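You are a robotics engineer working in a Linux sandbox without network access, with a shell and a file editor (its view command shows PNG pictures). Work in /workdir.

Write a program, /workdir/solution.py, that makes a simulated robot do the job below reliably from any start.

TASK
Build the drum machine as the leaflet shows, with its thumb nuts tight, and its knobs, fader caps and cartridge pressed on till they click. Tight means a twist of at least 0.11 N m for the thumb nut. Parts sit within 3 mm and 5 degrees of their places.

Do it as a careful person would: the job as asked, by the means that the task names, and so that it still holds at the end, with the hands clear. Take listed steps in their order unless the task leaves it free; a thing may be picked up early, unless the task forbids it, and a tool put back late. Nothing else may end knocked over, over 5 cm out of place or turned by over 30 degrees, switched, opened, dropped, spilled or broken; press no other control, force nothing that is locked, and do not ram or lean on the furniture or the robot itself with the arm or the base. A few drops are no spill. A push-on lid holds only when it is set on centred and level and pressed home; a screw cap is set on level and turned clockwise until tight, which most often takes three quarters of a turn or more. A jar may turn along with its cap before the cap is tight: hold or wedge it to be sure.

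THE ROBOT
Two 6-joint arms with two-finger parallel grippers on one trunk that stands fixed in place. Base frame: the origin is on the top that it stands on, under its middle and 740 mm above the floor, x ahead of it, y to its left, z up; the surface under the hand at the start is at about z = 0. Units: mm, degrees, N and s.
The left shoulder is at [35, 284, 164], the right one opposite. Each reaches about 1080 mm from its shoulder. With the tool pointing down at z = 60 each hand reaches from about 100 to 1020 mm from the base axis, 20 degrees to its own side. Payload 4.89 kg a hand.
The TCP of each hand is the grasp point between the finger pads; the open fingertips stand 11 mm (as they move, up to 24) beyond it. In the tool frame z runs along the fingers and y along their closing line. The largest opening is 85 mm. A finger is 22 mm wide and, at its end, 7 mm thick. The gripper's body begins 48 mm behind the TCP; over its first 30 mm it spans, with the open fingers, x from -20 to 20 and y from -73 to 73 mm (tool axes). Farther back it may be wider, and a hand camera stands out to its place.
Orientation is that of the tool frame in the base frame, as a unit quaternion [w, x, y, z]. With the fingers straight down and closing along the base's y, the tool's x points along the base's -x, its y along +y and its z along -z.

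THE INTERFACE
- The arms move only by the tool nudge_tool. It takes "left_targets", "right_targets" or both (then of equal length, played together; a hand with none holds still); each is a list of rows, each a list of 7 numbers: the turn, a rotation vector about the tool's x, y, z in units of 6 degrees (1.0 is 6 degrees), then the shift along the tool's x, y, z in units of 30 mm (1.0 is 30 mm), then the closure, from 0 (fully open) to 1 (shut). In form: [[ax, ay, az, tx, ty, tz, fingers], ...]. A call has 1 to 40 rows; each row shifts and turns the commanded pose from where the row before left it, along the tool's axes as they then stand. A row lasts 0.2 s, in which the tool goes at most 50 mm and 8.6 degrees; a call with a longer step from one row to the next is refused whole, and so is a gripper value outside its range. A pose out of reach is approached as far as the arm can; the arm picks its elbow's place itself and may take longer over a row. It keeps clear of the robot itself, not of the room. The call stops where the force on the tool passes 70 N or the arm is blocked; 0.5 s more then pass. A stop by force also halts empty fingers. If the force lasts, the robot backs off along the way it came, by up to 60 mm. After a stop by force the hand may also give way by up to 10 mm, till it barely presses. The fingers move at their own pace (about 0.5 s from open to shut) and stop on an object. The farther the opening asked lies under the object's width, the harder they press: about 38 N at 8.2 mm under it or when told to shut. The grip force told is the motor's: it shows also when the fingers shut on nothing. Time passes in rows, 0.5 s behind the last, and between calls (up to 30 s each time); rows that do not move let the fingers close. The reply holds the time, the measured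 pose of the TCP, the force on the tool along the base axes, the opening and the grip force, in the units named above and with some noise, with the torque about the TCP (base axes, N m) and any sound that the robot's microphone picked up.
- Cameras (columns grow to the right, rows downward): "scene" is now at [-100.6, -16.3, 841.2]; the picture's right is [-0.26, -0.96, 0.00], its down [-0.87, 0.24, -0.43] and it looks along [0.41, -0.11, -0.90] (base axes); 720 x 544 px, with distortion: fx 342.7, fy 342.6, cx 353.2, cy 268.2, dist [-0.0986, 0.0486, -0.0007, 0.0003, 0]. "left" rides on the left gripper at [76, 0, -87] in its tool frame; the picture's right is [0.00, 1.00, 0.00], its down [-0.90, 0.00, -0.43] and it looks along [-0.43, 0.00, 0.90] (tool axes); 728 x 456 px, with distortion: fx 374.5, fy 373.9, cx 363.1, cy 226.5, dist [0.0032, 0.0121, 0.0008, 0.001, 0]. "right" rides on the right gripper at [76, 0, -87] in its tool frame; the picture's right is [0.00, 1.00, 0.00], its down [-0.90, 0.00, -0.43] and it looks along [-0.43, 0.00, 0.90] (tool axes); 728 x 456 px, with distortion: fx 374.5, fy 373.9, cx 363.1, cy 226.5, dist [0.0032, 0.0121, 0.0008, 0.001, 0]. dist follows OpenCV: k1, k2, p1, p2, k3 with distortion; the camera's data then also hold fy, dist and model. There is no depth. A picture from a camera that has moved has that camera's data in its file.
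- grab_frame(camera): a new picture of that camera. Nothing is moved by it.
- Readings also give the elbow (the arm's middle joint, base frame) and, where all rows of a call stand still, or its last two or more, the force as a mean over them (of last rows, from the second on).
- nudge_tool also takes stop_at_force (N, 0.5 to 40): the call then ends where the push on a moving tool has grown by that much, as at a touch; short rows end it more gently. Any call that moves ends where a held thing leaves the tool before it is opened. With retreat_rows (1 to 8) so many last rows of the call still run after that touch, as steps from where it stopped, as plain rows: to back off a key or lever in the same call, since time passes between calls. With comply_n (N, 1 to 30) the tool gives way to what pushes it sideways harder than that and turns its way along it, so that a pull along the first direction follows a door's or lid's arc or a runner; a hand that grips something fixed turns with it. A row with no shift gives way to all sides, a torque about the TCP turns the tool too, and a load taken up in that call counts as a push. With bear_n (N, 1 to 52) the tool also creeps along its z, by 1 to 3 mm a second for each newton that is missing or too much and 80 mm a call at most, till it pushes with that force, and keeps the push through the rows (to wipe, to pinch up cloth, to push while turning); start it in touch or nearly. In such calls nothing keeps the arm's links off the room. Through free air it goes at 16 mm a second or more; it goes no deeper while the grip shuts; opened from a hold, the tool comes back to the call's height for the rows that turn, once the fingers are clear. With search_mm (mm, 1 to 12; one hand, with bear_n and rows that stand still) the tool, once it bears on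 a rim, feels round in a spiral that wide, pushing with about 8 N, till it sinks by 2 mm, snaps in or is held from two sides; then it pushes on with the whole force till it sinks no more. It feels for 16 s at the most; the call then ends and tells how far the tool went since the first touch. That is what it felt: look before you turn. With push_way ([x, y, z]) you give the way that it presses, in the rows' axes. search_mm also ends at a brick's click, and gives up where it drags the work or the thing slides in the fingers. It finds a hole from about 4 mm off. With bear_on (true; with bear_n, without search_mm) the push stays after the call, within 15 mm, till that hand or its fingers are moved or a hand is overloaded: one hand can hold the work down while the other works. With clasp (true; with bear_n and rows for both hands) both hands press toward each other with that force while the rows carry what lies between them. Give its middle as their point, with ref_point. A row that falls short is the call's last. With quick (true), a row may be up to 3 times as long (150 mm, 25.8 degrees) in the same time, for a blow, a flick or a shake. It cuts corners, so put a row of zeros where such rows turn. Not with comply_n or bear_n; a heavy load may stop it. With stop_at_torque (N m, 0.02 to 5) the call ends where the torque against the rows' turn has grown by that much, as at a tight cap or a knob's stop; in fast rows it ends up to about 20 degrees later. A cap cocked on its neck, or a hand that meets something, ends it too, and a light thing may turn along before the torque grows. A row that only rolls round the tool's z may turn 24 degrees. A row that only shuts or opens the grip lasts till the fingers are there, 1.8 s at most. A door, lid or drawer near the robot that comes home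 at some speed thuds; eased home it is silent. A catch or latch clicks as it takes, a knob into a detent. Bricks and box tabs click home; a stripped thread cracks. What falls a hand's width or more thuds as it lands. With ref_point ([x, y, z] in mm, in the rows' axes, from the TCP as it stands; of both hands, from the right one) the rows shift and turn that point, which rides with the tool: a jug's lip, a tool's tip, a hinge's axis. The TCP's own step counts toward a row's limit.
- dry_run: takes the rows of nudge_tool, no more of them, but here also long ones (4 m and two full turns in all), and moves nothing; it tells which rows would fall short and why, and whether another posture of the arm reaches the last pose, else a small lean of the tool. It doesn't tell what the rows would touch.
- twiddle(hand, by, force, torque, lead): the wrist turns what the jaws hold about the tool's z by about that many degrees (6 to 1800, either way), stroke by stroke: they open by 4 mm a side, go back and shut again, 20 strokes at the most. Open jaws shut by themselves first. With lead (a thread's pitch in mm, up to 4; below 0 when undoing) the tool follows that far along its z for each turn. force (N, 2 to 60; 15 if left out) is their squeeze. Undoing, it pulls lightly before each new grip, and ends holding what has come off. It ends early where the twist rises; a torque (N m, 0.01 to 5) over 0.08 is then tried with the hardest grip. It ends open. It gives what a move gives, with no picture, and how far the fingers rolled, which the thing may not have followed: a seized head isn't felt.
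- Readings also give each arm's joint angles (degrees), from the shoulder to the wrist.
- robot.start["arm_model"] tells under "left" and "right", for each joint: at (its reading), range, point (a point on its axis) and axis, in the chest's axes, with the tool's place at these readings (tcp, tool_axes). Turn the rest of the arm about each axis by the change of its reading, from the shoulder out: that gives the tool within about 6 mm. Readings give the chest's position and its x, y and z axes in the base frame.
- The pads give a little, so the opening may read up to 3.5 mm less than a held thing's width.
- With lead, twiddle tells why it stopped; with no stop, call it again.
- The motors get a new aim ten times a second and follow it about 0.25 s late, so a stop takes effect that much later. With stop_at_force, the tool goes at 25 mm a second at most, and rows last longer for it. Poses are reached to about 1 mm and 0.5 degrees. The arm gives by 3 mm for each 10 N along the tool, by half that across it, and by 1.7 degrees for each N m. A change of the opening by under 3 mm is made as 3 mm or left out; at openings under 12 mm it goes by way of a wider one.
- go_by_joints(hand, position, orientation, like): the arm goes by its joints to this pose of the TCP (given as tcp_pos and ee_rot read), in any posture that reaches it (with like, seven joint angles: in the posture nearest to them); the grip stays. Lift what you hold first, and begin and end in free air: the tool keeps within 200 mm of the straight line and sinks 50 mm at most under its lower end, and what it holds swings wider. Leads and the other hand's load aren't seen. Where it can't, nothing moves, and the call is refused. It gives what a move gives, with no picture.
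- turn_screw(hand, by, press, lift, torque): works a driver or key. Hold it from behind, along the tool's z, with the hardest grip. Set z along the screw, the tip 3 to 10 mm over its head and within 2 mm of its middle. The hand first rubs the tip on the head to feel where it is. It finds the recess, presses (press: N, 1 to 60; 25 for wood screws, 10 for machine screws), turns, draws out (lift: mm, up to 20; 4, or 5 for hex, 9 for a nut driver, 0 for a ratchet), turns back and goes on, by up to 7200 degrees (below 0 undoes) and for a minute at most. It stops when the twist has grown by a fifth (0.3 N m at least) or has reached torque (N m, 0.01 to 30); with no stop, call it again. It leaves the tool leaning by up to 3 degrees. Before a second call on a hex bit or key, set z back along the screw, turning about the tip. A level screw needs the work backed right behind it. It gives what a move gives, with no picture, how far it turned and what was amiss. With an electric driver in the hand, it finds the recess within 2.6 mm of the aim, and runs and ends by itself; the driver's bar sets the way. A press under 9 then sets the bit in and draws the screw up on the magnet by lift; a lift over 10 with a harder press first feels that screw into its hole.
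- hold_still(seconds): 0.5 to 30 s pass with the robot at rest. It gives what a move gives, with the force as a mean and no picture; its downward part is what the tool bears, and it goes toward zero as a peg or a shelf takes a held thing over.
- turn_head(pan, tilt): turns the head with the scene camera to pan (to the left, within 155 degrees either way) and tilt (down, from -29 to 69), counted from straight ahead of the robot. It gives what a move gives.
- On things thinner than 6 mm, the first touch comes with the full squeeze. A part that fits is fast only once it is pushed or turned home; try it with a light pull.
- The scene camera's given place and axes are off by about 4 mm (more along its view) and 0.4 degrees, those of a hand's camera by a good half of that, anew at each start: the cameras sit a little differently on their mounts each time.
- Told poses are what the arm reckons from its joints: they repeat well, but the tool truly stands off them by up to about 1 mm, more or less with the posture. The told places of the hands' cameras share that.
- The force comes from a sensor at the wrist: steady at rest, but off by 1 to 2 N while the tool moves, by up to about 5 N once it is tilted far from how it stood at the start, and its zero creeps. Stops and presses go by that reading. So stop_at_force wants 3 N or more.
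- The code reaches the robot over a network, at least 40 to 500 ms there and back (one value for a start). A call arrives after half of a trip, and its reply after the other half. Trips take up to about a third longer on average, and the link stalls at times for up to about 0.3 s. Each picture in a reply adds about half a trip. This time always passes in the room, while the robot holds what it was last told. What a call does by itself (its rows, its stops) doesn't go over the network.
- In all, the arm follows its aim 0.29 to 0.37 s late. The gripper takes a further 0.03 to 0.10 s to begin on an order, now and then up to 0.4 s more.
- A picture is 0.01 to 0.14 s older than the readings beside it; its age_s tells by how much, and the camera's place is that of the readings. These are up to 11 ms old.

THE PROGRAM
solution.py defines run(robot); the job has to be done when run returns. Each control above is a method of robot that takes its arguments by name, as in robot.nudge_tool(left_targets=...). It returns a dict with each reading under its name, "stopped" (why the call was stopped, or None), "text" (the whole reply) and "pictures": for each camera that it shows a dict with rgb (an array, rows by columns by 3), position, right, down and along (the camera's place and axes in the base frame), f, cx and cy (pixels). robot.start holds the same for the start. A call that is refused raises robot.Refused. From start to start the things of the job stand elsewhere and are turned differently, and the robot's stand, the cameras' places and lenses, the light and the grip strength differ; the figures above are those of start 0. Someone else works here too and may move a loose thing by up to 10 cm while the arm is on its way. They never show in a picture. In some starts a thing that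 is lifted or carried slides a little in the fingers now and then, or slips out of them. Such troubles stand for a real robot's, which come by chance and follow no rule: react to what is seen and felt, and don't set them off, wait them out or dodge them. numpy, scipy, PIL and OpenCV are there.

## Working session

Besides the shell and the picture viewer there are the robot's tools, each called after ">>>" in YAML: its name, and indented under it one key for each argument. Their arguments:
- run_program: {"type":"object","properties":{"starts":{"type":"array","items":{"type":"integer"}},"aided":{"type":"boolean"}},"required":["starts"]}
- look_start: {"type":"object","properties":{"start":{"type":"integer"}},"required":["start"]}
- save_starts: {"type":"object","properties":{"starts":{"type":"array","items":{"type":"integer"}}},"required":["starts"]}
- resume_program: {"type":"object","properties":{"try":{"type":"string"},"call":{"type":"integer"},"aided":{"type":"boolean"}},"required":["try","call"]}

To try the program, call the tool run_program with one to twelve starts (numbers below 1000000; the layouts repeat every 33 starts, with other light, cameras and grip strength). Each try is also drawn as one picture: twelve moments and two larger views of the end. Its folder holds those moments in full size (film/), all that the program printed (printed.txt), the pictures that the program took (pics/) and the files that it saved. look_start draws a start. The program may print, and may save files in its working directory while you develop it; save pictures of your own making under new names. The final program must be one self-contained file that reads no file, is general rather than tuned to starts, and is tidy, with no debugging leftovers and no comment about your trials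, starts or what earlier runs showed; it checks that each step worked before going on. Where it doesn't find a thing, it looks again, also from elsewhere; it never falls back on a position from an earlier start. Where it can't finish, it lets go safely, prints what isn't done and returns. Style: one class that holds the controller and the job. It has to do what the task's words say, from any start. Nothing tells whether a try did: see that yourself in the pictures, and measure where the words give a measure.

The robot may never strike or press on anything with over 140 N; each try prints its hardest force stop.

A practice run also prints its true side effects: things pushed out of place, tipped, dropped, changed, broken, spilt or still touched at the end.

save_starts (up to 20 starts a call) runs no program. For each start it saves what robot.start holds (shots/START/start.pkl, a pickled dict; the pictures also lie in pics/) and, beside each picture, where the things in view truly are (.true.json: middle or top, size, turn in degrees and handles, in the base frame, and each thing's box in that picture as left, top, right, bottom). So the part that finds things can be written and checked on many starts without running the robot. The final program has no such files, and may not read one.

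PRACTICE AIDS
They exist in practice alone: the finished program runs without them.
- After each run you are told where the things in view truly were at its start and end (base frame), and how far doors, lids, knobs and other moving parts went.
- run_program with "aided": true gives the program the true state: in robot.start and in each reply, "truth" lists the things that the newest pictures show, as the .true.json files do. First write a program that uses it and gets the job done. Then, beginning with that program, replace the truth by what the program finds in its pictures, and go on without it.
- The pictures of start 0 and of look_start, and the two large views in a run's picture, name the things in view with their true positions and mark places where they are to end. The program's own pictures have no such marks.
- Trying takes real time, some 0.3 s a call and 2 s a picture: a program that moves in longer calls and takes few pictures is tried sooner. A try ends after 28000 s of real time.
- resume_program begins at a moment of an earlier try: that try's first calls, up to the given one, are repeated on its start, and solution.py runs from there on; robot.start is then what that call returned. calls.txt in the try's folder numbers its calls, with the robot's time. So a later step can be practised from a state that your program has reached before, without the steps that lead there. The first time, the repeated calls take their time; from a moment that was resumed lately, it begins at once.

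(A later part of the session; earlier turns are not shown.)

```bash
cd /workdir; cat src/a_geom.py src/b_body.py src/f_robot.py
```

```text
import functools
import itertools
from types import SimpleNamespace

import cv2
import numpy as np
from scipy.ndimage import gaussian_filter1d
from scipy.optimize import least_squares
from scipy.spatial.transform import Rotation


# ---------------------------------------------------------------- poses (4 x 4, mm and degrees)

def shift(x=0.0, y=0.0, z=0.0):
    pose = np.eye(4)
    pose[:3, 3] = x, y, z
    return pose


def turn(x=0.0, y=0.0, z=0.0):
    """The turn by a rotation vector."""
    pose = np.eye(4)
    pose[:3, :3] = cv2.Rodrigues(np.radians([x, y, z], dtype=float))[0]
    return pose


def flat(x, y, yaw, z=0.0):
    return shift(x, y, z) @ turn(z=yaw)


def inverse(pose):
    return np.linalg.inv(pose)


def apply(pose, points):
    return np.asarray(points, float) @ pose[:3, :3].T + pose[:3, 3]


def rotvec(pose):
    return Rotation.from_matrix(pose[:3, :3]).as_rotvec(degrees=True)


def heading(pose):
    return np.degrees(np.arctan2(pose[1, 0], pose[0, 0]))


def lean(pose):
    """The angle between the pose's z axis and the vertical."""
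    return np.degrees(np.arccos(min(1.0, abs(pose[2, 2]))))


def apart(a, b):
    """The distance and the angle between two poses."""
    return np.linalg.norm(a[:3, 3] - b[:3, 3]), np.linalg.norm(rotvec(inverse(a) @ b))


def raised(pose, dz):
    return shift(z=dz) @ pose


def at_height(pose, z):
    return raised(pose, z - pose[2, 3])


def levelled(pose):
    """The nearest pose that stands upright on the table."""
    return flat(*pose[:2, 3], heading(pose))


def unit(v):
    return v / (np.linalg.norm(v, axis=-1, keepdims=True) + 1e-12)


def wrap(angle):
    return (angle + 180.0) % 360.0 - 180.0


DOWN = turn(y=180)


# ---------------------------------------------------------------- the arms
# The left arm mirrors the right one, so all of this is worked out for the right arm.

HANDS = ("right", "left")
ARM_BASE = np.array([60.0, -420.0, 164.0])
UPPER_ARM, FOREARM, WRIST_SIDE, WRIST_LINK, TOOL_LENGTH = 425.0, 392.0, 134.0, 100.0, 242.0
JOINT_RANGE = np.array([[-168, 168], [-93, 110], [12, 162], [-64, 271], [20, 160], [-171, 171]])
MIRROR = np.diag([1.0, -1.0, 1.0, 1.0])
UP = np.array([0.0, 0.0, 1.0])


def as_right(hand, pose):
    return pose if hand == "right" else MIRROR @ pose @ MIRROR


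def arm_links(joints):
    """Points along the right arm, its sideways axis and its tool pose."""
    pan, lift, elbow, pitch, swing, roll = np.radians(joints)
    ahead, side = np.array([np.cos(pan), np.sin(pan), 0]), np.array([-np.sin(pan), np.cos(pan), 0])

    def along(angle):
        return np.sin(angle) * ahead + np.cos(angle) * UP

    bend = ARM_BASE + UPPER_ARM * along(lift)
    wrist = bend + FOREARM * along(lift + elbow)
    link = along(lift + elbow - pitch + np.pi / 2)
    centre = wrist + WRIST_SIDE * side + WRIST_LINK * link
    z = np.sin(swing) * np.cross(side, link) + np.cos(swing) * side
    x = -np.cos(roll) * link - np.sin(roll) * np.cross(z, link)
    tool = np.eye(4)
    tool[:3] = np.column_stack([x, np.cross(z, x), z, centre + TOOL_LENGTH * z])
    return SimpleNamespace(bend=bend, wrist=wrist, link=link, centre=centre, side=side, tool=tool)


def arm_joints(hand, pose):
    """The joint angles (elbow up) that give this tool pose, or None."""
    pose = as_right(hand, pose)
    x, z = pose[:3, 0], pose[:3, 2]
    centre = pose[:3, 3] - TOOL_LENGTH * z - ARM_BASE
    radius = np.hypot(centre[0], centre[1])
    if radius < WRIST_SIDE + 10:
        return None
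    pan = np.arctan2(centre[1], centre[0]) - np.arcsin(WRIST_SIDE / radius)
    ahead, side = np.array([np.cos(pan), np.sin(pan), 0]), np.array([-np.sin(pan), np.cos(pan), 0])
    link = unit(np.cross(z, side))
    wrist = centre - WRIST_LINK * link
    out, up = wrist @ ahead, wrist[2]
    cosine = (out ** 2 + up ** 2 - UPPER_ARM ** 2 - FOREARM ** 2) / (2 * UPPER_ARM * FOREARM)
    if abs(cosine) > 1:
        return None
    elbow = np.arccos(cosine)
    lift = np.arctan2(out, up) - np.arctan2(FOREARM * np.sin(elbow), UPPER_ARM + FOREARM * cosine)
    pitch = lift + elbow + np.arctan2(link[2], link @ ahead)
    roll = np.arctan2(-x @ np.cross(z, link), -x @ link)
    return np.degrees([pan, lift, elbow, pitch, np.arccos(z @ side), roll])


def route(hand, start, end):
    """Tool poses from start to end, even in the joints and in height, or None."""
    first, last = arm_joints(hand, start), arm_joints(hand, end)
    if first is None or last is None:
        return None
    count = int(max(apart(start, end)[0] / 80, np.abs(last - first).max() / 40, abs(last[0] - first[0]) / 10)) + 1
    return [at_height(as_right(hand, arm_links(first + t * (last - first)).tool),
                      start[2, 3] + t * (end[2, 3] - start[2, 3]))
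            for t in np.linspace(0, 1, count + 1)[1:]]


def steps_along(start, poses, step, angle):
    """Poses at most step and angle apart that lead from start through the given ones."""
    steps = []
    for pose in poses:
        way, spin = pose[:3, 3] - start[:3, 3], rotvec(inverse(start) @ pose)
        count = int(max(np.linalg.norm(way) / step, np.linalg.norm(spin) / angle)) + 1
        steps += [shift(*way * t) @ start @ turn(*spin * t) for t in np.linspace(0, 1, count + 1)[1:]]
        start = pose
    return steps


def row_between(start, end, opening):
    change = inverse(start) @ end
    return [*map(float, rotvec(change) / 6), *map(float, change[:3, 3] / 30), float(np.clip(1 - opening / 85, 0, 1))]


def tip_reach(opening):
    """How far the fingertips stand beyond the TCP."""
    return np.sqrt(57.0 ** 2 - (opening / 2 - 5.6) ** 2) - 32.4


# ---------------------------------------------------------------- the robot's own bulk, as capsules

MAST = np.array([[30, 0, 0, -234, 0, 800, 15], [0, 0, 0, 0, 0, 25, 45]], float)
HAND_CAPSULES = np.array([[0, 0, -90, 0, 0, -150, 60], [0, 0, -170, 0, 0, -260, 48], [0, -60, -53, 0, 60, -53, 28],
                          [0, -42, 0, 0, 42, 0, 23], [91, -10, -98, 91, 10, -98, 14]], float)


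def capsules(hand, joints):
    """The arm from the hand down to its base: rows of one end, the other end and the radius."""
    arm = arm_links(joints)
    out = np.empty((12, 7))
    out[:5, :6] = apply(arm.tool, HAND_CAPSULES[:, :6].reshape(-1, 3)).reshape(-1, 6)
    out[:5, 6] = HAND_CAPSULES[:, 6]
    out[5:] = [[*arm.centre, *(arm.centre - 96 * arm.link), 66],
               [*(arm.wrist - 30 * arm.side), *(arm.wrist + 134 * arm.side), 50],
               [*arm.bend, *arm.wrist, 50],
               [*arm.bend, *(arm.bend + 125 * arm.side), 82],
               [*(ARM_BASE + 138 * arm.side), *(arm.bend + 138 * arm.side), 80],
               [*ARM_BASE, *(ARM_BASE + 150 * arm.side), 62],
               [*ARM_BASE[:2], 0, *ARM_BASE, 86]]
    return out if hand == "right" else out * [1, -1, 1, 1, -1, 1, 1]


def gap(first, second):
    """The least distance between two sets of capsules."""
    along = np.linspace(0, 1, 9)[:, None, None, None]
    offsets = first[:, None, :3] + along * (first[:, None, 3:6] - first[:, None, :3]) - second[:, :3]
    axes = second[:, 3:6] - second[:, :3]
    share = np.clip((offsets * axes).sum(-1) / (axes * axes).sum(-1), 0, 1)
    return (np.linalg.norm(offsets - share[..., None] * axes, axis=-1) - first[:, 6:] - second[:, 6]).min()


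def own_clearance(hand, pose):
    """The room between the arm and the rest of its own side at this pose; below zero where it cannot go."""
    joints = arm_joints(hand, pose)
    if joints is None or (joints < JOINT_RANGE[:, 0]).any() or (joints > JOINT_RANGE[:, 1]).any():
        return -1000.0
    body = capsules("right", joints)
    return min(gap(body[:7], body[9:]), gap(body[:10], MAST))


def body_at(hand, poses):
    return np.vstack([capsules(hand, arm_joints(hand, pose)) for pose in poses])


def hand_blocks(opening):
    """The fingers and their links as convex blocks in the tool frame."""
    tip, inner = tip_reach(opening), opening / 2

    def layer(half, near, far, z):
        return [(side * half, y, z) for side in (-1, 1) for y in (near, far)]

    blocks = [layer(11.3, inner, inner + 7.5, tip) + layer(11.3, inner, inner + 8, tip - 38),
              layer(8, inner + 5, inner + 12, tip - 11) + layer(14, inner + 1, inner + 19, tip - 42),
              layer(19.5, inner, inner + 18, tip - 45) + layer(15, inner + 20, inner + 33, tip - 55)
              + layer(19.5, 6, 72, -85)]
    return [np.array(block) * [1, side, 1] for block in blocks for side in (1, -1)]


# ---------------------------------------------------------------- the controller and the job

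SURVEY = (("right", 400, -270, 0), ("right", 330, -560, -90), ("right", 250, -190, 180),
          ("left", 400, 140, 0), ("left", 250, 150, 180))
SEARCH = (("right", 440, -40, 0), ("left", 440, 120, 40), ("right", 430, -400, -30), ("left", 380, 300, 0),
          ("right", 330, -120, 90), ("left", 300, 60, -90), ("right", 300, -700, -90), ("left", 240, 20, 0),
          ("right", 240, -120, 0), ("right", 400, -560, 0))


class DrumMachineBuilder:
    """Drives the two arms and builds the drum machine."""

    def __init__(self, robot):
        self.robot, self.reading, self.sounds = robot, robot.start, ""
        self.aim = {hand: self.tool(hand) for hand in HANDS}
        self.opening = dict.fromkeys(HANDS, 85.0)
        self.mount, self.wood = {}, {}
        self.bare, self.clutter = np.zeros(MAP_SIZE, bool), np.zeros(MAP_SIZE, bool)
        self.case = self.panel = self.held = None
        self.case_seen = self.panel_on = False
        self.loose, self.fitted = [], []

    # ------------------------------------------------------------ moving

    def tool(self, hand):
        w, x, y, z = self.reading[hand + "_ee_rot"]
        pose = shift(*self.reading[hand + "_tcp_pos"])
        pose[:3, :3] = Rotation.from_quat([x, y, z, w]).as_matrix()
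        return pose

    def width(self, hand):
        return self.reading[hand + "_width"]

    def listen(self, reading):
        self.reading = reading
        self.sounds += str(reading.get("heard", ""))

    def move(self, hand, poses, opening=None, step=45.0, angle=8.0, **options):
        """Moves through the poses and tells whether the hand got to the last one unhindered."""
        if opening is not None:
            self.opening[hand] = opening
        steps = steps_along(self.aim[hand], poses, step, angle) or [self.aim[hand]]
        for first in range(0, len(steps), 39):
            path = [self.aim[hand], *steps[first:first + 39]]
            rows = [row_between(a, b, self.opening[hand]) for a, b in zip(path, path[1:] + path[-1:])]
            self.listen(self.robot.nudge_tool(**{hand + "_targets": rows}, **options))
            if not (self.reading["stopped"] or options or self.is_at(hand, path[-1], 2)):
                self.listen(self.robot.nudge_tool(**{hand + "_targets": rows[-1:] * 2}))
            if self.reading["stopped"] or "bear_n" in options or not self.is_at(hand, path[-1], 4):
                self.aim[hand] = self.tool(hand)
                return False
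            self.aim[hand] = path[-1]
        return True

    def is_at(self, hand, pose, tolerance):
        return max(apart(pose, self.tool(hand))) < tolerance

    def grip(self, hand, opening):
        self.move(hand, [], opening)

    def feel(self, hand, goal, force=6.0, slack=0.0):
        """Goes slowly toward goal and tells whether it got there without a touch.

        A stop further than slack from the goal counts only if it comes again at the same place."""
        force += lean(goal) / 25
        left = np.inf
        for _ in range(4):
            if self.move(hand, [goal], step=5.0, angle=2.0, stop_at_force=force):
                return True
            before, left = left, apart(goal, self.aim[hand])[0]
            if left < slack or before - left < 1.5:
                break
        return False

    def line_up(self, hand, goal):
        """Goes to goal by feel and takes out the sideways error that the joints leave."""
        if not self.feel(hand, goal):
            return False
        for _ in range(3):
            error = (goal - self.tool(hand))[:2, 3]
            if np.linalg.norm(error) < 0.25:
                break
            self.move(hand, [shift(*0.8 * error) @ self.aim[hand]])
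        return True

    def rise(self, hand, height=CARRY):
        if self.aim[hand][2, 3] < height - 1:
            self.move(hand, [raised(self.aim[hand], 6), at_height(self.aim[hand], height)], step=25.0)

    def make_way(self, hand, poses, loads=()):
        """Parks the other arm where it is clear of this one at these poses, and of what it carries."""
        other = other_hand(hand)
        body = np.vstack([body_at(hand, [pose for pose in poses if arm_joints(hand, pose) is not None]), *loads])
        merits = [min(gap(body, parked), 40) + 15 * (apart(self.aim[other], park)[0] < 10)
                  for park, parked in zip(PARKS[other], PARKED_BODIES[other])]
        park = PARKS[other][int(np.argmax(merits))]
        if apart(self.aim[other], park)[0] >= 10:
            self.rise(other)
            self.fly(other, park)

    def fly(self, hand, goal, **pace):
        start, room = self.aim[hand], self.room()
        stops = [start, goal]
        if abs(start[2, 3] - goal[2, 3]) > 100:
            low = min(stops, key=lambda pose: pose[2, 3])
            stops[1:1] = [at_height(low, z) for z in (280, 240, 200)
                          if z > low[2, 3] and own_clearance(hand, at_height(low, z)) > 0][:1]
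        poses = [pose for a, b in zip(stops, stops[1:]) for pose in way_through_air(hand, a, b, room, 30)]
        return self.move(hand, poses, **pace)

    def travel(self, hand, goal, opening=None, then=()):
        """Takes the hand through the air to goal; then lists the poses that it is to reach from there."""
        self.make_way(hand, [goal, *then, *(route(hand, self.aim[hand], goal) or [])])
        held = self.width(hand) if opening is None else 0.0
        for _ in range(2):
            arrived = self.fly(hand, goal, opening=opening)
            if self.width(hand) < held - 4:
                return False
            if arrived:
                self.aim[hand] = nudged(goal, 0.5 * np.r_[(inverse(goal) @ self.tool(hand))[:3, 3],
                                                          rotvec(inverse(goal) @ self.tool(hand))])
                return True
            self.rise(hand, 260)
        return False

    # ------------------------------------------------------------ seeing

    def look(self, hand):
        picture = self.robot.grab_frame(camera=hand)["pictures"][hand]
        tool = told_pose(picture) @ inverse(MOUNT)
        tool[:3, 3] = self.reading[hand + "_tcp_pos"]
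        view = make_view(picture, tool @ self.mount.get(hand, MOUNT))
        view.tool, view.hidden = tool, covered(view, placed(tool, hand_blocks(self.width(hand))))
        self.wood[hand] = weigh_colours(view, self.wood.get(hand))
        return view

    def fitted_blocks(self):
        return [corners for part in self.fitted for corners in placed(part.pose, SHAPES[part.kind])]

    def blocks(self, without=None, parts=True):
        """The known things as blocks, but for the one that is to be taken."""
        things = [(part, part_blocks(part)) for part in self.loose if parts]
        things += [] if self.case is None else [(self.case, placed(self.case, CASE_BLOCKS + self.fitted_blocks()))]
        things += [] if self.panel is None else [(self.panel, placed(self.panel, PANEL_BLOCKS))]
        return [corners for thing, blocks in things for corners in blocks if thing is not without]

    def room(self, without=None):
        return map_room(self.bare, self.clutter, self.blocks(without), self.blocks())

    def parts_in(self, view):
        """The parts that a view shows on the table, clear of the machine and of the other kit."""
        unit_blocks = self.blocks(parts=False)
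        behind = covered(view, unit_blocks, 0)
        return [part for part in find_parts(view) if part.merit > 0.45 and sample(behind, [part.pixel]).item() < 0.5
                and sample(stamp(unit_blocks) + self.clutter, cells(part.pose[None, :3, 3]), 1).item() == 0]

    def take_stock(self, view):
        """Brings the map and the list of loose parts up to date with a view."""
        bare = bare_table(view)
        self.bare |= bare
        for part in self.loose:
            part.seen = False
        for found in self.parts_in(view):
            near = [part for part in self.loose if part.colour == found.colour and not part.seen
                    and apart(part.pose, found.pose)[0] < 20]
            if not near:
                found.blind = []
                self.loose.append(found)
            part = near[0] if near else found
            if found.oriented and not part.oriented:
                part.pose, part.oriented = nearest_alike(part.kind, part.pose, found.pose), True
            if found.scale > 0.8 * part.scale or apart(part.pose, found.pose)[0] > 5 or found.kind != part.kind:
                vars(part).update(vars(found), oriented=part.oriented,
                                  pose=nearest_alike(found.kind, found.pose, part.pose))
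            part.seen = True
        self.loose = [part for part in self.loose if part.seen or sample(
            bare, cells(apply(part.pose, block(3, 3, 5, 9)))).mean() < 0.8]

    def scout(self, hand, x, y, yaw):
        """Looks over the table from on high."""
        if not self.travel(hand, flat(x, y, yaw, 330) @ DOWN, 0):
            return
        view = self.look(hand)
        if not self.case_seen:
            self.find_case(view)
        if not self.panel_on:
            panel = find_loose_panel(view)
            self.panel = panel.pose if panel else self.panel
        self.take_stock(view)

    def search(self, what, find, near=()):
        """Looks from one place after another, first at the points in near, till find() gives something."""
        close = [("left" if y > 100 else "right", np.clip(x - 110, 250, 400), y, 0) for x, y in near]
        for place in (*close, *SEARCH, *SURVEY, None):
            found = find()
            if found:
                return found
            if place is not None:
                self.scout(*place)
        raise RuntimeError(f"{what} was not found")

    def find_case(self, view, held=()):
        """Measures the case, or the panel on it, in a view; tells whether that worked."""
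        edges, height = (PANEL_EDGES, PANEL_SEAT) if self.panel_on else (CASE_EDGES, 0.0)
        fit = None
        if self.case is not None:
            hidden = view.hidden | covered(view, placed(self.case, self.fitted_blocks()) + list(held))
            fit = refind(view, edges, raised(levelled(self.case), height), [3, 3, 1.5, 0.2, 0.2, 1], hidden)
        fit = fit or find_unit(view, edges, height + PANEL_THICKNESS if self.panel_on else 24, height)
        self.case_seen = fit is not None
        if self.case_seen:
            self.case = raised(fit.pose, -height)
            self.panel = fit.pose if self.panel_on else self.panel
        return self.case_seen

    def calibrate(self, hand):
        """Finds how the hand's camera sits on it, from views of the case from four sides."""
        room, sightings = self.room(), []
        poses = [min((self.case @ flat(x, y, yaw, 170) @ DOWN for x in (0, -60, 60, -110, 110) for y in (0, 40)),
                     key=lambda pose: pose_cost(hand, pose, 0, room)) for yaw in (20, 110, 200, 290)]
        poses = [pose for pose in poses if pose_cost(hand, pose, 0, room) < 60]
        for pose in sorted(poses, key=lambda pose: arm_joints(hand, pose)[5]):
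            if self.travel(hand, pose, 0):
                view = self.look(hand)
                if self.find_case(view):
                    sightings.append((view.tool, inverse(view.pose) @ self.case))
                self.take_stock(view)
        self.mount[hand] = fit_mount(sightings) if sightings else MOUNT
```

```bash
cd /workdir; cat src/e_room.py; cat src/x_debug.py dev.py build.sh
```

```text
# ---------------------------------------------------------------- the room, as a map of heights

CELL, MAP_CORNER, MAP_SIZE = 2.0, np.array([-160.0, -1100.0]), (880, 480)
MAP_POINTS = np.dstack([*np.meshgrid(MAP_CORNER[0] + CELL * np.arange(MAP_SIZE[1]),
                                     MAP_CORNER[1] + CELL * np.arange(MAP_SIZE[0])), np.zeros(MAP_SIZE)])
HANDLES = [block(6, 34, 0, 36, x) for x in (-131, 131)]
PANEL_BLOCKS = [block(145, 85, 0, PANEL_THICKNESS)] + HANDLES
CASE_BLOCKS = ([block(155, 85, 0, 19)] + [block(155, 2, 0, 34, y=y) for y in (-83, 83)]
               + [block(5, 85, 0, 34, x) for x in (-150, 150)] + [drum(3, 19, 50, x, y, 8) for x, y in STUDS]
               + [drum(3, 19, 50, x, POT_ROW, 8) for x in COLUMNS] + [block(1.5, 4, 19, 49, x, y) for x, y in LEVERS])
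HOLDER_BLOCK = block(40, 27, -5, 12)


def cells(points):
    return (np.asarray(points)[..., :2] - MAP_CORNER) / CELL


def bare_table(view):
    """The cells of the map that this view shows as bare table."""
    pixels = project(view, MAP_POINTS[::2, ::2])
    sure = cv2.erode(view.table.astype(np.uint8), np.ones((3, 3), np.uint8))
    return cv2.resize(sample(sure, pixels), MAP_SIZE[::-1], interpolation=cv2.INTER_NEAREST) > 0.9


def stamp(blocks):
    heights = np.zeros(MAP_SIZE, np.float32)
    for corners in sorted(blocks, key=lambda corners: corners[:, 2].max()):
        hull = cv2.convexHull(np.round(cells(corners) * 16).astype(np.int32))
        cv2.fillConvexPoly(heights, hull, float(corners[:, 2].max()), shift=4)
    return heights


def spread_out(heights, margin):
    size = 2 * int(margin / CELL) + 1
    return cv2.dilate(heights, cv2.getStructuringElement(cv2.MORPH_ELLIPSE, (size, size)))


def unexplained(bare, known_blocks):
    """The cells before the robot that are neither bare table nor under a known thing."""
    x, y = MAP_POINTS[..., 0], MAP_POINTS[..., 1]
    by_robot = (x < 130) | (np.hypot(x - ARM_BASE[0], np.abs(y) + ARM_BASE[1]) < 130)
    return (~bare & ~by_robot & (spread_out(stamp(known_blocks), 10) == 0)).astype(np.uint8)


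def other_work(bare, known_blocks):
    """The cells taken by the other kit on the left: its rack is of the table's wood, and shows as close-set specks."""
    x, y = MAP_POINTS[..., 0], MAP_POINTS[..., 1]
    specks = unexplained(bare, known_blocks) * ((230 < x) & (x < 490) & (y > 100))
    joined = cv2.morphologyEx(large_patches(specks, 3), cv2.MORPH_CLOSE, np.ones((27, 27), np.uint8))
    return np.maximum.accumulate(joined & spread_out(large_patches(joined, 25), 16), axis=0) > 0


def map_room(bare, clutter, blocks, known_blocks):
    """Heights, without and with a margin. What is neither table nor known may rise steeply away from the robot."""
    x = MAP_POINTS[..., 0]
    unknown = large_patches(unexplained(bare, known_blocks), 19) > 0
    run = x - np.maximum.accumulate(np.where(unknown, -1e3, x), axis=1)
    heights = np.max([stamp(blocks), unknown * np.minimum(10 + 1.7 * run, 280), 115 * clutter], 0).astype(np.float32)
    return SimpleNamespace(tight=heights, wide=spread_out(heights, 6))


def filled(blocks, count=5):
    """Points along all the edges and diagonals of these blocks."""
    along = np.linspace(0, 1, count)[:, None]
    return np.unique(np.vstack([a + along * (b - a) for corners in blocks
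                                for a, b in itertools.combinations(corners, 2)]).round(1), axis=0)


@functools.cache
def hand_points(opening):
    body = [drum(42, z, z - 20, count=16) for z in (-75, -115, -155, -195, -235)] + [drum(55, -270, -300, count=16)]
    return np.vstack([filled(hand_blocks(opening) + [block(25, 24, -118, -72, 80)])] + body)


def arm_points(hand, pose):
    """Points a little under the wrist and the forearm."""
    joints = arm_joints(hand, pose)
    if joints is None:
        return np.empty((0, 3))
    links = capsules(hand, joints)[5:8, None, None]
    axis = links[..., :3] + np.linspace(0, 1, 4)[:, None, None] * (links[..., 3:6] - links[..., :3])
    return (axis + links[..., 6:] * np.vstack([-UP, ring_edges(0, 0, -0.7, 0.7, 6)[:, :3]]) - 15 * UP).reshape(-1, 3)


def bulk(hand, pose, opening):
    return np.vstack([apply(pose, hand_points(opening)), arm_points(hand, pose)])


def crowding(room, points):
    """The cost of bringing these points down to where they are."""
    spots, z = cells(points)[:, None], points[:, 2]
    tight, wide = sample(room.tight, spots, 280)[:, 0], sample(room.wide, spots, 280)[:, 0]
    return 6 * max(0.0, (tight - z).max()) + 0.5 * max(0.0, (wide + 6 * (z > 25) - z).max())


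# ---------------------------------------------------------------- ways through the air

CARRY = 140.0
PARKS = {hand: [as_right(hand, arm_links([pan, -25, 65, 40, 90, pan]).tool) for pan in (25, -10, 55, -45)]
         for hand in HANDS}
PARKED_BODIES = {hand: [body_at(hand, [pose]) for pose in PARKS[hand]] for hand in HANDS}


def other_hand(hand):
    return HANDS[1 - HANDS.index(hand)]


def reach_cost(hand, poses, margin):
    """The cost of these poses for the arm, with the other one parked as best it can be."""
    own = min(own_clearance(hand, pose) for pose in poses)
    if own < margin:
        return np.inf
    body = body_at(hand, poses)
    other = max(gap(body, parked) for parked in PARKED_BODIES[other_hand(hand)])
    return max(0.0, 25 - own) + max(0.0, 20 - other) if other >= margin else np.inf


def way_through_air(hand, start, goal, room, opening):
    """Poses from start to goal: straight if that is clear, else swung about the arm's base, else higher."""
    swung = route(hand, start, goal)
    if swung is None:
        return [goal]
    along = np.linspace(0, 1, len(swung) + 1)[1:]
    straight = start[:3, 3] + along[:, None] * (goal[:3, 3] - start[:3, 3])
    best = None
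    for rise, swing in itertools.product((0, 70), (0, 0.5, 1, 1.5)):
        poses = [shift(*(1 - swing) * (point - pose[:3, 3])) @ raised(pose, rise * min(1, 4 * np.sin(np.pi * t)))
                 for pose, point, t in zip(swung, straight, along)]
        cost = max((3 * max(0, 15 - own_clearance(hand, pose)) + crowding(room, bulk(hand, pose, opening) - 35 * UP)
                    for pose in poses[:-1]), default=0)
        if best is None or cost < best[0] - 3:
            best = cost, poses
        if cost < 3:
            break
    return best[1]


def free_spots(room):
    """A few roomy places on the table that both hands reach."""
    x, y = MAP_POINTS[..., 0], MAP_POINTS[..., 1]
    merit = np.minimum(CELL * cv2.distanceTransform((room.tight == 0).astype(np.uint8), cv2.DIST_L2, 5), 70)
    merit -= 0.03 * np.hypot(x - 330, y) + np.maximum(np.abs(x - 330) - 130, 0) + np.maximum(np.abs(y) - 200, 0)
    spots = []
    for _ in range(4):
        spots.append(MAP_POINTS[np.unravel_index(merit.argmax(), MAP_SIZE)][:2])
        merit -= 25 * (np.hypot(x - spots[-1][0], y - spots[-1][1]) < 70)
    return spots


# ---------------------------------------------------------------- grips and fits
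# For each kind: its width across each axis that it can be taken by, the height of the point to hold, how far the
# fingertips go past that point and how near they may come to its foot, the step of turn that leaves it alike, and
# how high over its seat it meets the rim of its fit and where it comes to rest without force.

KINDS = {"pad": SimpleNamespace(widths={0: 28}, middle=24, past=6, foot=13, period=90, rim=5, rest=0, snaps=False),
         "nut": SimpleNamespace(widths={0: 20}, middle=11, past=3, foot=3, period=20, rim=13, rest=5, snaps=False),
         "knob": SimpleNamespace(widths={0: 20}, middle=11, past=5, foot=5, period=20, rim=12, rest=1.6, snaps=True),
         "cap": SimpleNamespace(widths={0: 24, 1: 14}, middle=8, past=4, foot=3, period=180, rim=11, rest=1.2, snaps=True),
         "cartridge": SimpleNamespace(widths={1: 10}, middle=33, past=6, foot=24, period=180, rim=20, rest=3, snaps=True)}


def alike(kind, pose):
    """The poses in which a part of this kind has the same shape."""
    return [pose @ turn(z=yaw) for yaw in range(0, 360, KINDS[kind].period)]


def nearest_alike(kind, pose, other):
    if lean(pose) > 30:
        return pose
    if kind in ("knob", "nut"):
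        return pose @ turn(z=heading(inverse(pose) @ other))
    return min(alike(kind, pose), key=lambda twin: apart(twin, other)[1])


def upright_grips(kind, tilts=(0, -12, 12, -24, 24, -36)):
    """The ways to hold a standing part: the tool's pose in its frame, the width there and a cost."""
    rule, grips = KINDS[kind], []
    for tilt, (axis, width), yaw in itertools.product(tilts, rule.widths.items(), range(0, 360, rule.period)):
        angle = np.radians(abs(tilt))
        past = min(rule.past, (rule.middle - rule.foot - 11 * np.sin(angle)) / np.cos(angle))
        pose = flat(0, 0, yaw + 90 * (1 - axis), rule.middle) @ DOWN @ turn(y=tilt) @ shift(z=past - tip_reach(width))
        grips.append(SimpleNamespace(pose=pose, width=width, cost=0.7 * abs(tilt)))
    return grips


def lying_grips(part, slants=(15, 25)):
    """The ways to hold a part that lies on its side, with the hand slanted toward the part's top."""
    rule, grips = KINDS[part.kind], []
    for slant in slants:
        angle, width = np.radians(abs(slant)), rule.widths[0]
        past = min(5.0, (part.pose[2, 3] - 2 - 11 * np.sin(angle)) / np.cos(angle))
        pose = flat(0, 0, 90, max(11, rule.middle - 6)) @ DOWN @ turn(y=90 - slant) @ shift(z=past - tip_reach(width))
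        grips.append(SimpleNamespace(pose=pose, width=width, cost=0.2 * abs(slant)))
    return grips


def set_down_poses(kind, spots, tips=(0,)):
    """Poses on the table, tipped toward the side by these angles, each with a cost."""
    poses = []
    for tip, spot, yaw in itertools.product(tips, spots, range(0, 360, 30)):
        low = apply(turn(x=tip), np.vstack(SHAPES[kind]))[:, 2].min()
        poses.append((flat(*spot, yaw, -low) @ turn(x=tip), 0.4 * (tip % 90)))
    return poses


def placed(pose, blocks):
    return [apply(pose, corners) for corners in blocks]


def part_blocks(part):
    with_holder = part.kind == "cartridge" and lean(part.pose) < 30 and part.pose[2, 3] < 10
    return placed(part.pose, SHAPES[part.kind] + ([HOLDER_BLOCK] if with_holder else []))


def pose_cost(hand, pose, opening, room):
    """The cost of lowering the hand from the carrying height to this pose."""
    cost = crowding(room, bulk(hand, pose, opening))
    return cost + reach_cost(hand, [pose, at_height(pose, CARRY)], 2) if cost < 200 else np.inf


def plan_carry(part, grips, goals, room, idle=(), sweep=(0,)):
    """The cheapest hand, grip and goal for carrying a part, or None. At the goal the hand must roll through sweep."""
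    costs, best = {}, None

    def cost_at(hand, pose, opening):
        key = hand, opening, (pose.round(2) + 0.0).tobytes()
        if key not in costs:
            costs[key] = pose_cost(hand, pose, opening, room)
        return costs[key]

    for grip, hand in itertools.product(grips, HANDS):
        pick = part.pose @ grip.pose
        eye = apply(at_height(pick, CARRY), MOUNT[:3, 3])
        fixed = grip.cost + 4 * (hand in idle) + sum(max(0.0, 70 - np.linalg.norm(eye - spot)) for spot in part.blind)
        if best is not None and fixed >= best.cost:
            continue
        pick_cost = cost_at(hand, pick, grip.width + 12)
        for goal, goal_cost in goals:
            cost, limit = fixed + pick_cost + goal_cost, 150 if best is None else best.cost
            if cost < limit:
                cost += max(cost_at(hand, goal @ grip.pose @ turn(z=roll), grip.width + 6) for roll in sweep)
            if cost < limit:
                cost += 0.02 * abs(arm_joints(hand, pick)[5] - arm_joints(hand, goal @ grip.pose)[5])
            if cost < limit:
                best = SimpleNamespace(part=part, hand=hand, grip=grip.pose, width=grip.width, goal=goal, cost=cost,
                                       pick_cost=pick_cost, seat=None)
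    return best


def cheapest(plans):
    return min((plan for plan in plans if plan is not None), key=lambda plan: plan.cost, default=None)


# ---------------------------------------------------------------- carrying the panel
# Held at a handle's corner, with the bar and one leg between the fingers, the panel hangs level from one hand.

PANEL_CARRY, HANDLE_WIDTH = 70.0, 8.0
PANEL_GRIPS = [flat(x, y, yaw, 33) @ DOWN for x in (-131, 131) for y in (-22, 22) for yaw in (90, 270)]
PANEL_POINTS = frame_edges(0, 0, -10, 145, 85, pitch=15)[:, :3]
PANEL_CAPSULES = np.array([[-145, y, 0, 145, y, 0, 4] for y in (-83, 0, 83)]
                          + [[x, -half, z, x, half, z, 5] for side in (-1, 1)
                             for x, half, z in ((side * 143, 85, 0), (side * 131, 30, 31))], float)


def panel_ways(start, end):
    """Ways for the panel through the air: either way round, turning early or late, and more or less far out."""
    spin, t = wrap(heading(end) - heading(start)), np.linspace(0, 1, 15)[:, None]
    a, b = start[:2, 3], end[:2, 3]
    bends = [((a + b) / 2 + [out, 0], abs(out)) for out in (0, 80, 160, 260, -80)] + [([b[0] + 120, a[1]], 200)]
    for spin, (bend, detour), (first, last) in itertools.product((spin, spin - np.copysign(360, spin)), bends,
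                                                                 ((0, 1), (0, 0.6), (0.4, 1), (0.25, 0.75))):
        spots = (1 - t) ** 2 * a + 2 * t * (1 - t) * bend + t ** 2 * b
        yaws = heading(start) + spin * np.clip((t[:, 0] - first) / (last - first), 0, 1)
        yield 0.01 * (abs(spin) + detour), [flat(*spot, yaw, PANEL_CARRY) for spot, yaw in zip(spots, yaws)]


def panel_body(pose):
    return np.hstack([apply(pose, PANEL_CAPSULES[:, :6].reshape(-1, 3)).reshape(-1, 6), PANEL_CAPSULES[:, 6:]])


def panel_way_cost(hand, grip, way):
    """The cost of a way for the arm that holds the panel by this grip."""
    least, roll, bodies = np.inf, None, []
    for pose in way:
        own = own_clearance(hand, pose @ grip)
        if own < 2:
            return np.inf
        joints = arm_joints(hand, pose @ grip)
        if roll is not None and abs(joints[5] - roll) > 90:
            return np.inf
        arm, plate, roll = capsules(hand, joints), panel_body(pose), joints[5]
        least = min(least, own + 10, gap(plate, np.vstack([arm[7:], MAST])))
        bodies += [arm, plate]
    least = min(least, max(gap(np.vstack(bodies), parked) for parked in PARKED_BODIES[other_hand(hand)]))
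    return 2 * max(0.0, 30 - least) if least > 5 else np.inf


def plan_panel(start, end, room):
    """The cheapest hand, grip and way for taking the panel from start to end, or None."""
    ways = sorted(((cost + max(crowding(room, apply(pose, PANEL_POINTS)) for pose in way), way)
                   for cost, way in panel_ways(start, end)), key=lambda pair: pair[0])
    best = None
    for hand, grip in itertools.product(HANDS, PANEL_GRIPS):
        ends = pose_cost(hand, start @ grip, 30, room) + reach_cost(hand, [end @ grip], 2)
        for cost, way in ways:
            if ends + cost >= (best.cost if best else 300):
                break
            cost += ends + panel_way_cost(hand, grip, way)
            if cost < (best.cost if best else 300):
                best = SimpleNamespace(hand=hand, grip=grip, way=way, width=HANDLE_WIDTH, cost=cost)
    return best


def plan_standing_up(part, room, idle):
    """A plan that stands a lying part on its foot or, failing that, lays it where this can be done."""
    spots, grips = free_spots(room), lying_grips(part)
    plan = plan_carry(part, grips, set_down_poses(part.kind, spots, (0, 10, 20)), room, idle)
    if plan is not None and plan.cost < 30:
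        return plan
    goals = [(pose, 20 + min(pose_cost(hand, pose @ grips[0].pose, grips[0].width + 12, room) for hand in HANDS))
             for pose, _ in set_down_poses(part.kind, spots[:2], [90])]
    upright = lying_grips(part, (0, -15, 15))
    upright += [SimpleNamespace(pose=grip.pose @ turn(z=180), width=grip.width, cost=grip.cost) for grip in upright]
    return cheapest([plan, plan_carry(part, upright, goals, room, idle)])


import pickle, zlib, base64, time, traceback, sys
np.set_printoptions(suppress=True, precision=1, linewidth=200)
LOG=open('log.txt','w')
def log(*a): print(*[round(float(x),1) if isinstance(x,float) else x for x in a],file=LOG,flush=True)
def six(T): return np.r_[T[:3,3],rotvec(turn(z=-heading(T))@T)[:2],heading(T)]
def tsix(T): return six(T@DOWN)
class Spy:
    def __init__(s,r,n): s.r=r; s.n=n; s.start=r.start; s.Refused=r.Refused; s.last={}
    def __getattr__(s,k):
        f=getattr(s.r,k)
        def g(**a):
            s.n+=1; r=f(**a); s.last=r
            o={k:(round(float(v),2) if isinstance(v,float) else v) for k,v in a.items() if not k.endswith('targets')}
            h='left' if 'left_targets' in a or a.get('hand')=='left' else 'right'
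            o.pop('push_way',0);o.pop('hand',0)
            if k!='grab_frame':
                st=r.get('stopped') or ''
                odd=(st and 'changed by as much' not in st and 'two sides' not in st and 'torque asked' not in st) or r.get('heard','snap')!='snap'
                known=[a+b for a in HANDS for b in ('_tcp_pos','_ee_rot','_wrist_force','_moment','_width','_gripper_force','_joint angles','_elbow',"_mean force"," joints allow a turn about the tool's z of")]+['stopped','text','clock','chest position','chest axes','head pan, tilt','truth','pictures']
                log('  !#%d'%s.n if odd else '   .%d'%s.n,k[:5],h[0],o or '',r[h+'_tcp_pos'],'F',r[h+'_wrist_force'],'w',r[h+'_width'],st[:130] if odd else st[-0:60].replace('the force on the tool','')[:45],{k[-40:]:str(v)[:120] for k,v in r.items() if k not in known and not k.startswith(('stopped in','stops so','hardest'))} or '')
            return r
        return g
class Debug(DrumMachineBuilder):
    def __init__(s,robot):
        st=pickle.loads(zlib.decompress(base64.b64decode(STATE))) if STATE else None
        super().__init__(Spy(robot,st['n'] if st else 0))
        s.step=0
        if st: vars(s).update(st['vars']); s.sounds=''
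    def checkpoint(s,name):
        v={k:x for k,x in vars(s).items() if k!='robot'};v['reading']={k:x for k,x in v['reading'].items() if k!='pictures'}
        open('state_%s.b64'%name,'wb').write(base64.b64encode(zlib.compress(pickle.dumps(dict(n=s.robot.n,vars=v)))))
    def look(s,hand):
        v=super().look(hand);s.view=None
        d={k:x for k,x in vars(v).items() if k in('pose','lens','dist','tool')}
        d.update(rgb=v.rgb.astype(np.uint8),hand=hand,width=s.width(hand),wood=s.wood[hand],case=s.case,panel=s.panel,fitted=s.fitted,truth=s.robot.last.get('truth'),plan=getattr(s,'plan',None),held=s.held is not None,loose=s.loose)
        pickle.dump(d,open('v%04d.pkl'%s.robot.n,'wb'));log('   .%d look'%s.robot.n,hand[0])
        p=s.held
        if p is not None and hasattr(p,'part'):
            f=fit_edges(v,placed(inverse(p.grip),SHAPES[p.part.kind]),v.tool,[1.5,0.3,3.0,0.2,1.5,0.2],(14,8,5,3,2,2),paint=paint_of(v,p.part.colour));d=inverse(v.tool)@f.pose
            log('  held #%d'%s.robot.n,p.part.kind,d[:3,3],rotvec(d),'%.2f %d'%(f.share,f.count),[(np.round(apply(inverse(v.tool@inverse(p.grip)),t['centre'])-[0,0,t['size'][2]/2*(t['tilt']<30)],1),t['tilt']) for t in s.robot.last.get('truth',[]) if p.part.kind in t['name'] and t['centre'][2]>75])
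        return v
    def take(s,plan):
        s.plan=plan
        log(' take #%d'%s.robot.n,plan.part.colour,plan.part.kind,plan.hand,six(plan.part.pose),'cost %.0f'%plan.cost,'' if plan.seat is not None else 'RELAY %s'%tsix(plan.goal@plan.grip),'tool',tsix(plan.part.pose@plan.grip)[3:])
        r=super().take(plan)
        if not r: log('  !take FAILED #%d'%s.robot.n,s.width(plan.hand),'seen',plan.part.seen,six(plan.part.pose))
        return r
    def holds(s,plan):
        was=s.held;r=super().holds(plan)
        if was is not None and not r: log('  !LOST #%d'%s.robot.n,s.width(plan.hand),tsix(s.tool(plan.hand)))
        return r
    def insert(s,plan):
        n=s.robot.n;r=super().insert(plan);d=s.tool(plan.hand)-s.case@plan.seat@plan.grip
        log('  %sinsert #%d'%('' if r else '!',s.robot.n),plan.part.kind,r,d[:3,3],s.sounds,'case',six(s.case)[[0,1,2,5]]);return r
    def make_fast(s,plan):
        r=super().make_fast(plan);log('  %sfast #%d'%('' if r[0] else '!',s.robot.n),plan.part.kind,r[0],r[1],s.sounds);return r
    def scout(s,*a):
        super().scout(*a)
        if s.step: log('  !scout #%d'%s.robot.n,a[0],np.array(a[1:]))
    def find_case(s,*a):
        b=s.case;r=super().find_case(*a)
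        if s.step and (not r or max(apart(b,s.case))>4): log('  !case #%d'%s.robot.n,r,six(b),six(s.case))
        return r
    def take_panel(s,plan):
        s.plan=None;log(' panel #%d'%s.robot.n,plan.hand,six(s.panel),'cost %.0f'%plan.cost,tsix(plan.grip));r=super().take_panel(plan)
        if not r: log('  !take_panel FAILED #%d'%s.robot.n)
        return r
    def lay_panel(s,plan):
        r=super().lay_panel(plan);log('  %slay_panel #%d'%('' if r else '!',s.robot.n),r,s.panel is not None and six(inverse(s.case)@s.panel));return r
    def panel_in_hand(s,plan):
        g=super().panel_in_hand(plan)
        log('  panel in hand #%d'%s.robot.n,None if g is None else (tsix(plan.grip),six(inverse(s.case)@g)),[(t['centre'],t['yaw'],t['tilt']) for t in s.robot.last.get('truth',[]) if 'panel' in t['name']])
        return g
    def calibrate(s,hand):
        super().calibrate(hand);d=inverse(MOUNT)@s.mount[hand];log(' mount',hand,d[:3,3],rotvec(d)*10)
    def fly(s,hand,goal,**k):
        r=super().fly(hand,goal,**k)
        if not r: log('  !fly FAILED #%d'%s.robot.n,hand,tsix(goal),tsix(s.tool(hand)))
        return r
    def survey(s):
        super().survey();log(' survey',six(s.case),s.panel is not None and six(s.panel),{k:sum(p.kind==k for p in s.loose) for k in KINDS})
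    def steps(s):
        def wrap(i,name,f):
            def g():
                s.step=i;s.checkpoint('%02d'%i)
                log('== %d %s #%d t=%.0f cpu=%.0f'%(i,name,s.robot.n,s.reading['clock'],time.process_time()));f()
            return g
        return [(name,wrap(i,name,f)) for i,(name,f) in enumerate(super().steps()) if s.step<=i<UNTIL]
def run(robot):
    s=Debug(robot)
    try: script(s)
    except Exception: log('  !CRASH',traceback.format_exc());print('CRASH')
    s.step+=1;s.checkpoint('last');log('END #%d t=%.0f'%(s.robot.n,s.reading['clock']))
def script(s): s.build()
import glob,pickle,sys,time
open('/tmp/all.py','w').write(''.join(open(f).read() for f in sorted(glob.glob('/workdir/src/[a-g]_*.py'))));exec(compile(open('/tmp/all.py').read(),'/tmp/all.py','exec'))
from geo import tile
np.set_printoptions(suppress=True,precision=2,linewidth=150)
def hview(e,fix=np.zeros(6)):
    (tag,rd),c,r=e;p=r['pictures'][c];tool=told_pose(p)@inverse(MOUNT);tool[:3,3]=rd[c+'_tcp_pos']
    v=make_view(p,nudged(tool@MOUNT,fix));v.tool=tool;v.hidden=covered(v,[apply(tool,b) for b in hand_blocks(rd[c+'_width'])]);return v
def draw(v,E=None,pose=None,zoom=1,pts=None,hid=None):
    im=cv2.resize((255*(v.rgb/255)**.75).astype(np.uint8),None,fx=zoom,fy=zoom,interpolation=cv2.INTER_CUBIC)
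    if E is not None:
        s,px,n=edges_in_sight(v,moved_edges(pose,E),v.hidden if hid is None else hid);o,f=nearest_contrast(v.rgb,px,n,2)
        for u,g in zip((px+.5)*zoom-.5,f&(abs(o)<.7)): cv2.circle(im,(int(u[0]*16),int(u[1]*16)),16,(0,255,255) if g else (255,0,255),-1,cv2.LINE_AA,4)
    if pts is not None:
        for u in (pts+.5)*zoom-.5: cv2.circle(im,(int(u[0]*16),int(u[1]*16)),10,(255,0,255),-1,cv2.LINE_AA,4)
    return im
def ld(n): return pickle.load(open(glob.glob(f'/workdir/runs/{n}_*/pics.pkl')[0],'rb'))
def six(T): return np.r_[T[:3,3],rotvec(turn(z=-heading(T))@T)[:2],heading(T)]
from scipy.optimize import least_squares
def refine(model,d0,views,poses,spread=[3,3,2,.5,.5,1],reaches=(4,3,2,2),pr=.05):
    keys=list(d0);nk=len(keys);x=np.r_[list(d0.values()),np.zeros(6*len(views))].astype(float);x0=x.copy()
    for reach in reaches:
        E=model(dict(zip(keys,x)));obs=[]
        for i,v in enumerate(views):
            s,px,n=edges_in_sight(v,moved_edges(nudged(poses[i],x[nk+6*i:nk+6*i+6]),E),v.hidden);o,f=nearest_contrast(v.rgb,px,n,reach);obs.append((np.flatnonzero(s)[f],(px+n*o[:,None])[f],n[f]))
        def g(x):
            E=model(dict(zip(keys,x)))
            return np.concatenate([((project(v,apply(nudged(poses[i],x[nk+6*i:nk+6*i+6]),E[s,:3]))-q)*n).sum(1) for i,(v,(s,q,n)) in enumerate(zip(views,obs))]+[(x-x0)[:nk]*pr,x[nk:]/np.tile(spread,len(views))])
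        r=g(x);J=np.stack([(g(x+1e-4*e)-r)/1e-4 for e in np.eye(len(x))],1)
        for k in range(6):
            r=g(x);w=1/(1+(r/(reach*.25))**2);w[-len(x):]=1;x=x-np.linalg.solve(J.T@(J*w[:,None]),J.T@(w*r))
    print({k:round(float(v),2) for k,v in zip(keys,x)},np.median(abs(r)))
    return dict(zip(keys,x)),[nudged(p,x[nk+6*i:nk+6*i+6]) for i,p in enumerate(poses)]
import json
SURVEYS={int(p.split('start')[1].split('/')[0]):p for p in sorted(glob.glob('/workdir/runs/01[12]_*/pics.pkl'))}
def truth(k): return json.load(open(f'/workdir/shots/{k%33}/pics/000_scene.true.json'))['things']
def refine_sil(model,d0,views,pose,colour,spread=[1,1,.4,.01,.01,3],pr=.2,reaches=(6,4,3,2,2),lean_=0.01):
    keys=list(d0);nk=len(keys);x=np.r_[list(d0.values()),-.6,np.zeros(6),np.zeros(6*len(views))].astype(float);x0=x.copy()
    PO=lambda x,i:nudged(nudged(pose,x[nk+1:nk+7]),x[nk+7+6*i:nk+13+6*i])
    for reach in reaches:
        B=model(dict(zip(keys,x)));obs=[]
        D=[np.vstack(model(dict(zip(keys,x[:nk]+1e-3*e))))-np.vstack(B) for e in np.eye(nk)];A=np.vstack(B)
        for i,v in enumerate(views):
            E=outline(v,B,PO(x,i));s,px,n=edges_in_sight(v,moved_edges(PO(x,i),E),v.hidden);o,f=nearest_contrast(paint_of(v,colour or v.colour),px,n,reach)
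            E=E[s][f];rel=A[None]-E[:,None,:3];al=(rel*E[:,None,3:6]).sum(2);on=np.linalg.norm(rel-al[...,None]*E[:,None,3:6],axis=2)<1e-5
            ia=np.where(on&(al<0),al,-1e9).argmax(1);ib=np.where(on&(al>=0),al,1e9).argmin(1);r=np.arange(len(E));t=(-al[r,ia]/(al[r,ib]-al[r,ia]))[:,None]
            obs.append((ia,ib,t,(px+n*o[:,None])[f],n[f]))
        def g(x):
            A=np.vstack(model(dict(zip(keys,x))))
            return np.concatenate([((project(v,apply(PO(x,i),A[ia]*(1-t)+A[ib]*t))-q)*n).sum(1)+x[nk] for i,(v,(ia,ib,t,q,n)) in enumerate(zip(views,obs))]+[(x-x0)[:nk]*(pr if reach<5 else 9),(x-x0)[nk:nk+7]/[.3,9,9,.01,lean_,.01,20],x[nk+7:]/np.tile(spread,len(views))])
        r=g(x);J=np.stack([(g(x+1e-4*e)-r)/1e-4 for e in np.eye(len(x))],1)
        for k in range(6):
            r=g(x);w=1/(1+(r/(reach*.3))**2);w[-len(x):]=1;x=x-np.linalg.solve(J.T@(J*w[:,None]),J.T@(w*r))
    print({k:round(float(v),2) for k,v in zip(keys,x)},x[nk:nk+7],np.median(abs(r)).round(2),x[nk+7:].reshape(-1,6)[:,2])
    out=[]
    for i,v in enumerate(views):
        B=model(dict(zip(keys,x)));px=project(v,apply(PO(x,i),outline(v,B,PO(x,i))[:,:3]));c=px.mean(0).astype(int);r=int(abs(px-c).max()+6)
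        out.append(cv2.resize(draw(v,zoom=3,pts=px)[max(0,c[1]-r)*3:(c[1]+r)*3,max(0,c[0]-r)*3:(c[0]+r)*3],(200,200),interpolation=cv2.INTER_AREA))
    return out

def vload(run,n):
    d=pickle.load(open(rdir(run)+f'/v{n:04d}.pkl','rb'));v=SimpleNamespace(**d);v.rgb=v.rgb.astype(np.float32)
    v.hidden=np.zeros(v.rgb.shape[:2],bool);v.hidden=covered(v,placed(v.tool,hand_blocks(v.width)));weigh_colours(v,v.wood);return v
def vlist(run): return sorted(int(f[-8:-4]) for f in glob.glob(rdir(run)+'/v????.pkl'))
def crop(v,P,r=60,zoom=3,pts=None,E=None,pose=None):
    c=project(v,P).astype(int);im=draw(v,E,pose,zoom=zoom,pts=pts);im=np.pad(im,((r*zoom*2,)*2,(r*zoom*2,)*2,(0,0)));c=np.clip(c,-r,[728+r,456+r])
    return im[(c[1]+r)*zoom:(c[1]+3*r)*zoom,(c[0]+r)*zoom:(c[0]+3*r)*zoom]
def state(run,name):
    import zlib,base64
    return pickle.loads(zlib.decompress(base64.b64decode(open(rdir(run)+f'/state_{name}.b64').read())))
def rdir(run):
    import os
    return f'/workdir/runs/{run}' if os.path.isdir(f'/workdir/runs/{run}') else glob.glob(f'/workdir/runs/{run}*')[0]
def bot(run,name):
    b=DrumMachineBuilder(SimpleNamespace(start=state(run,name)['vars']['reading']));vars(b).update(state(run,name)['vars']);return b
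def save(ims,cols,f=1):
    h=max(i.shape[0] for i in ims);w=max(i.shape[1] for i in ims);ims=[np.pad(i,((0,h-i.shape[0]),(0,w-i.shape[1]),(0,0))) for i in ims];ims+=[ims[0]*0]*(-len(ims)%cols)
    cv2.imwrite('/workdir/view/a.png',cv2.resize(np.vstack([np.hstack(ims[i:i+cols]) for i in range(0,len(ims),cols)]),None,fx=f,fy=f,interpolation=cv2.INTER_AREA)[...,::-1])
#!/bin/bash
# build.sh                      -> final
# build.sh dev [run:state|-] [until] [script.py]
cd /workdir
cat src/[a-g]_*.py > solution.py
if [ "$1" = dev ]; then
  cat src/x_debug.py >> solution.py
  echo "VERBOSE=${V:-0};CUT=${CUT:-70};UNTIL=${3:-99}" >> solution.py
  if [ -n "$2" ] && [ "$2" != - ]; then
    f=$(ls runs/${2%%:*}/state_${2##*:}.b64); echo "STATE='$(cat $f)'" >> solution.py
    python3 -c "import pickle,zlib,base64;print('resume','$f',pickle.loads(zlib.decompress(base64.b64decode(open('$f').read())))['n'])"
  else echo "STATE=None" >> solution.py; fi
  [ -n "$4" ] && cat $4 >> solution.py
fi
python3 -m py_compile solution.py
```

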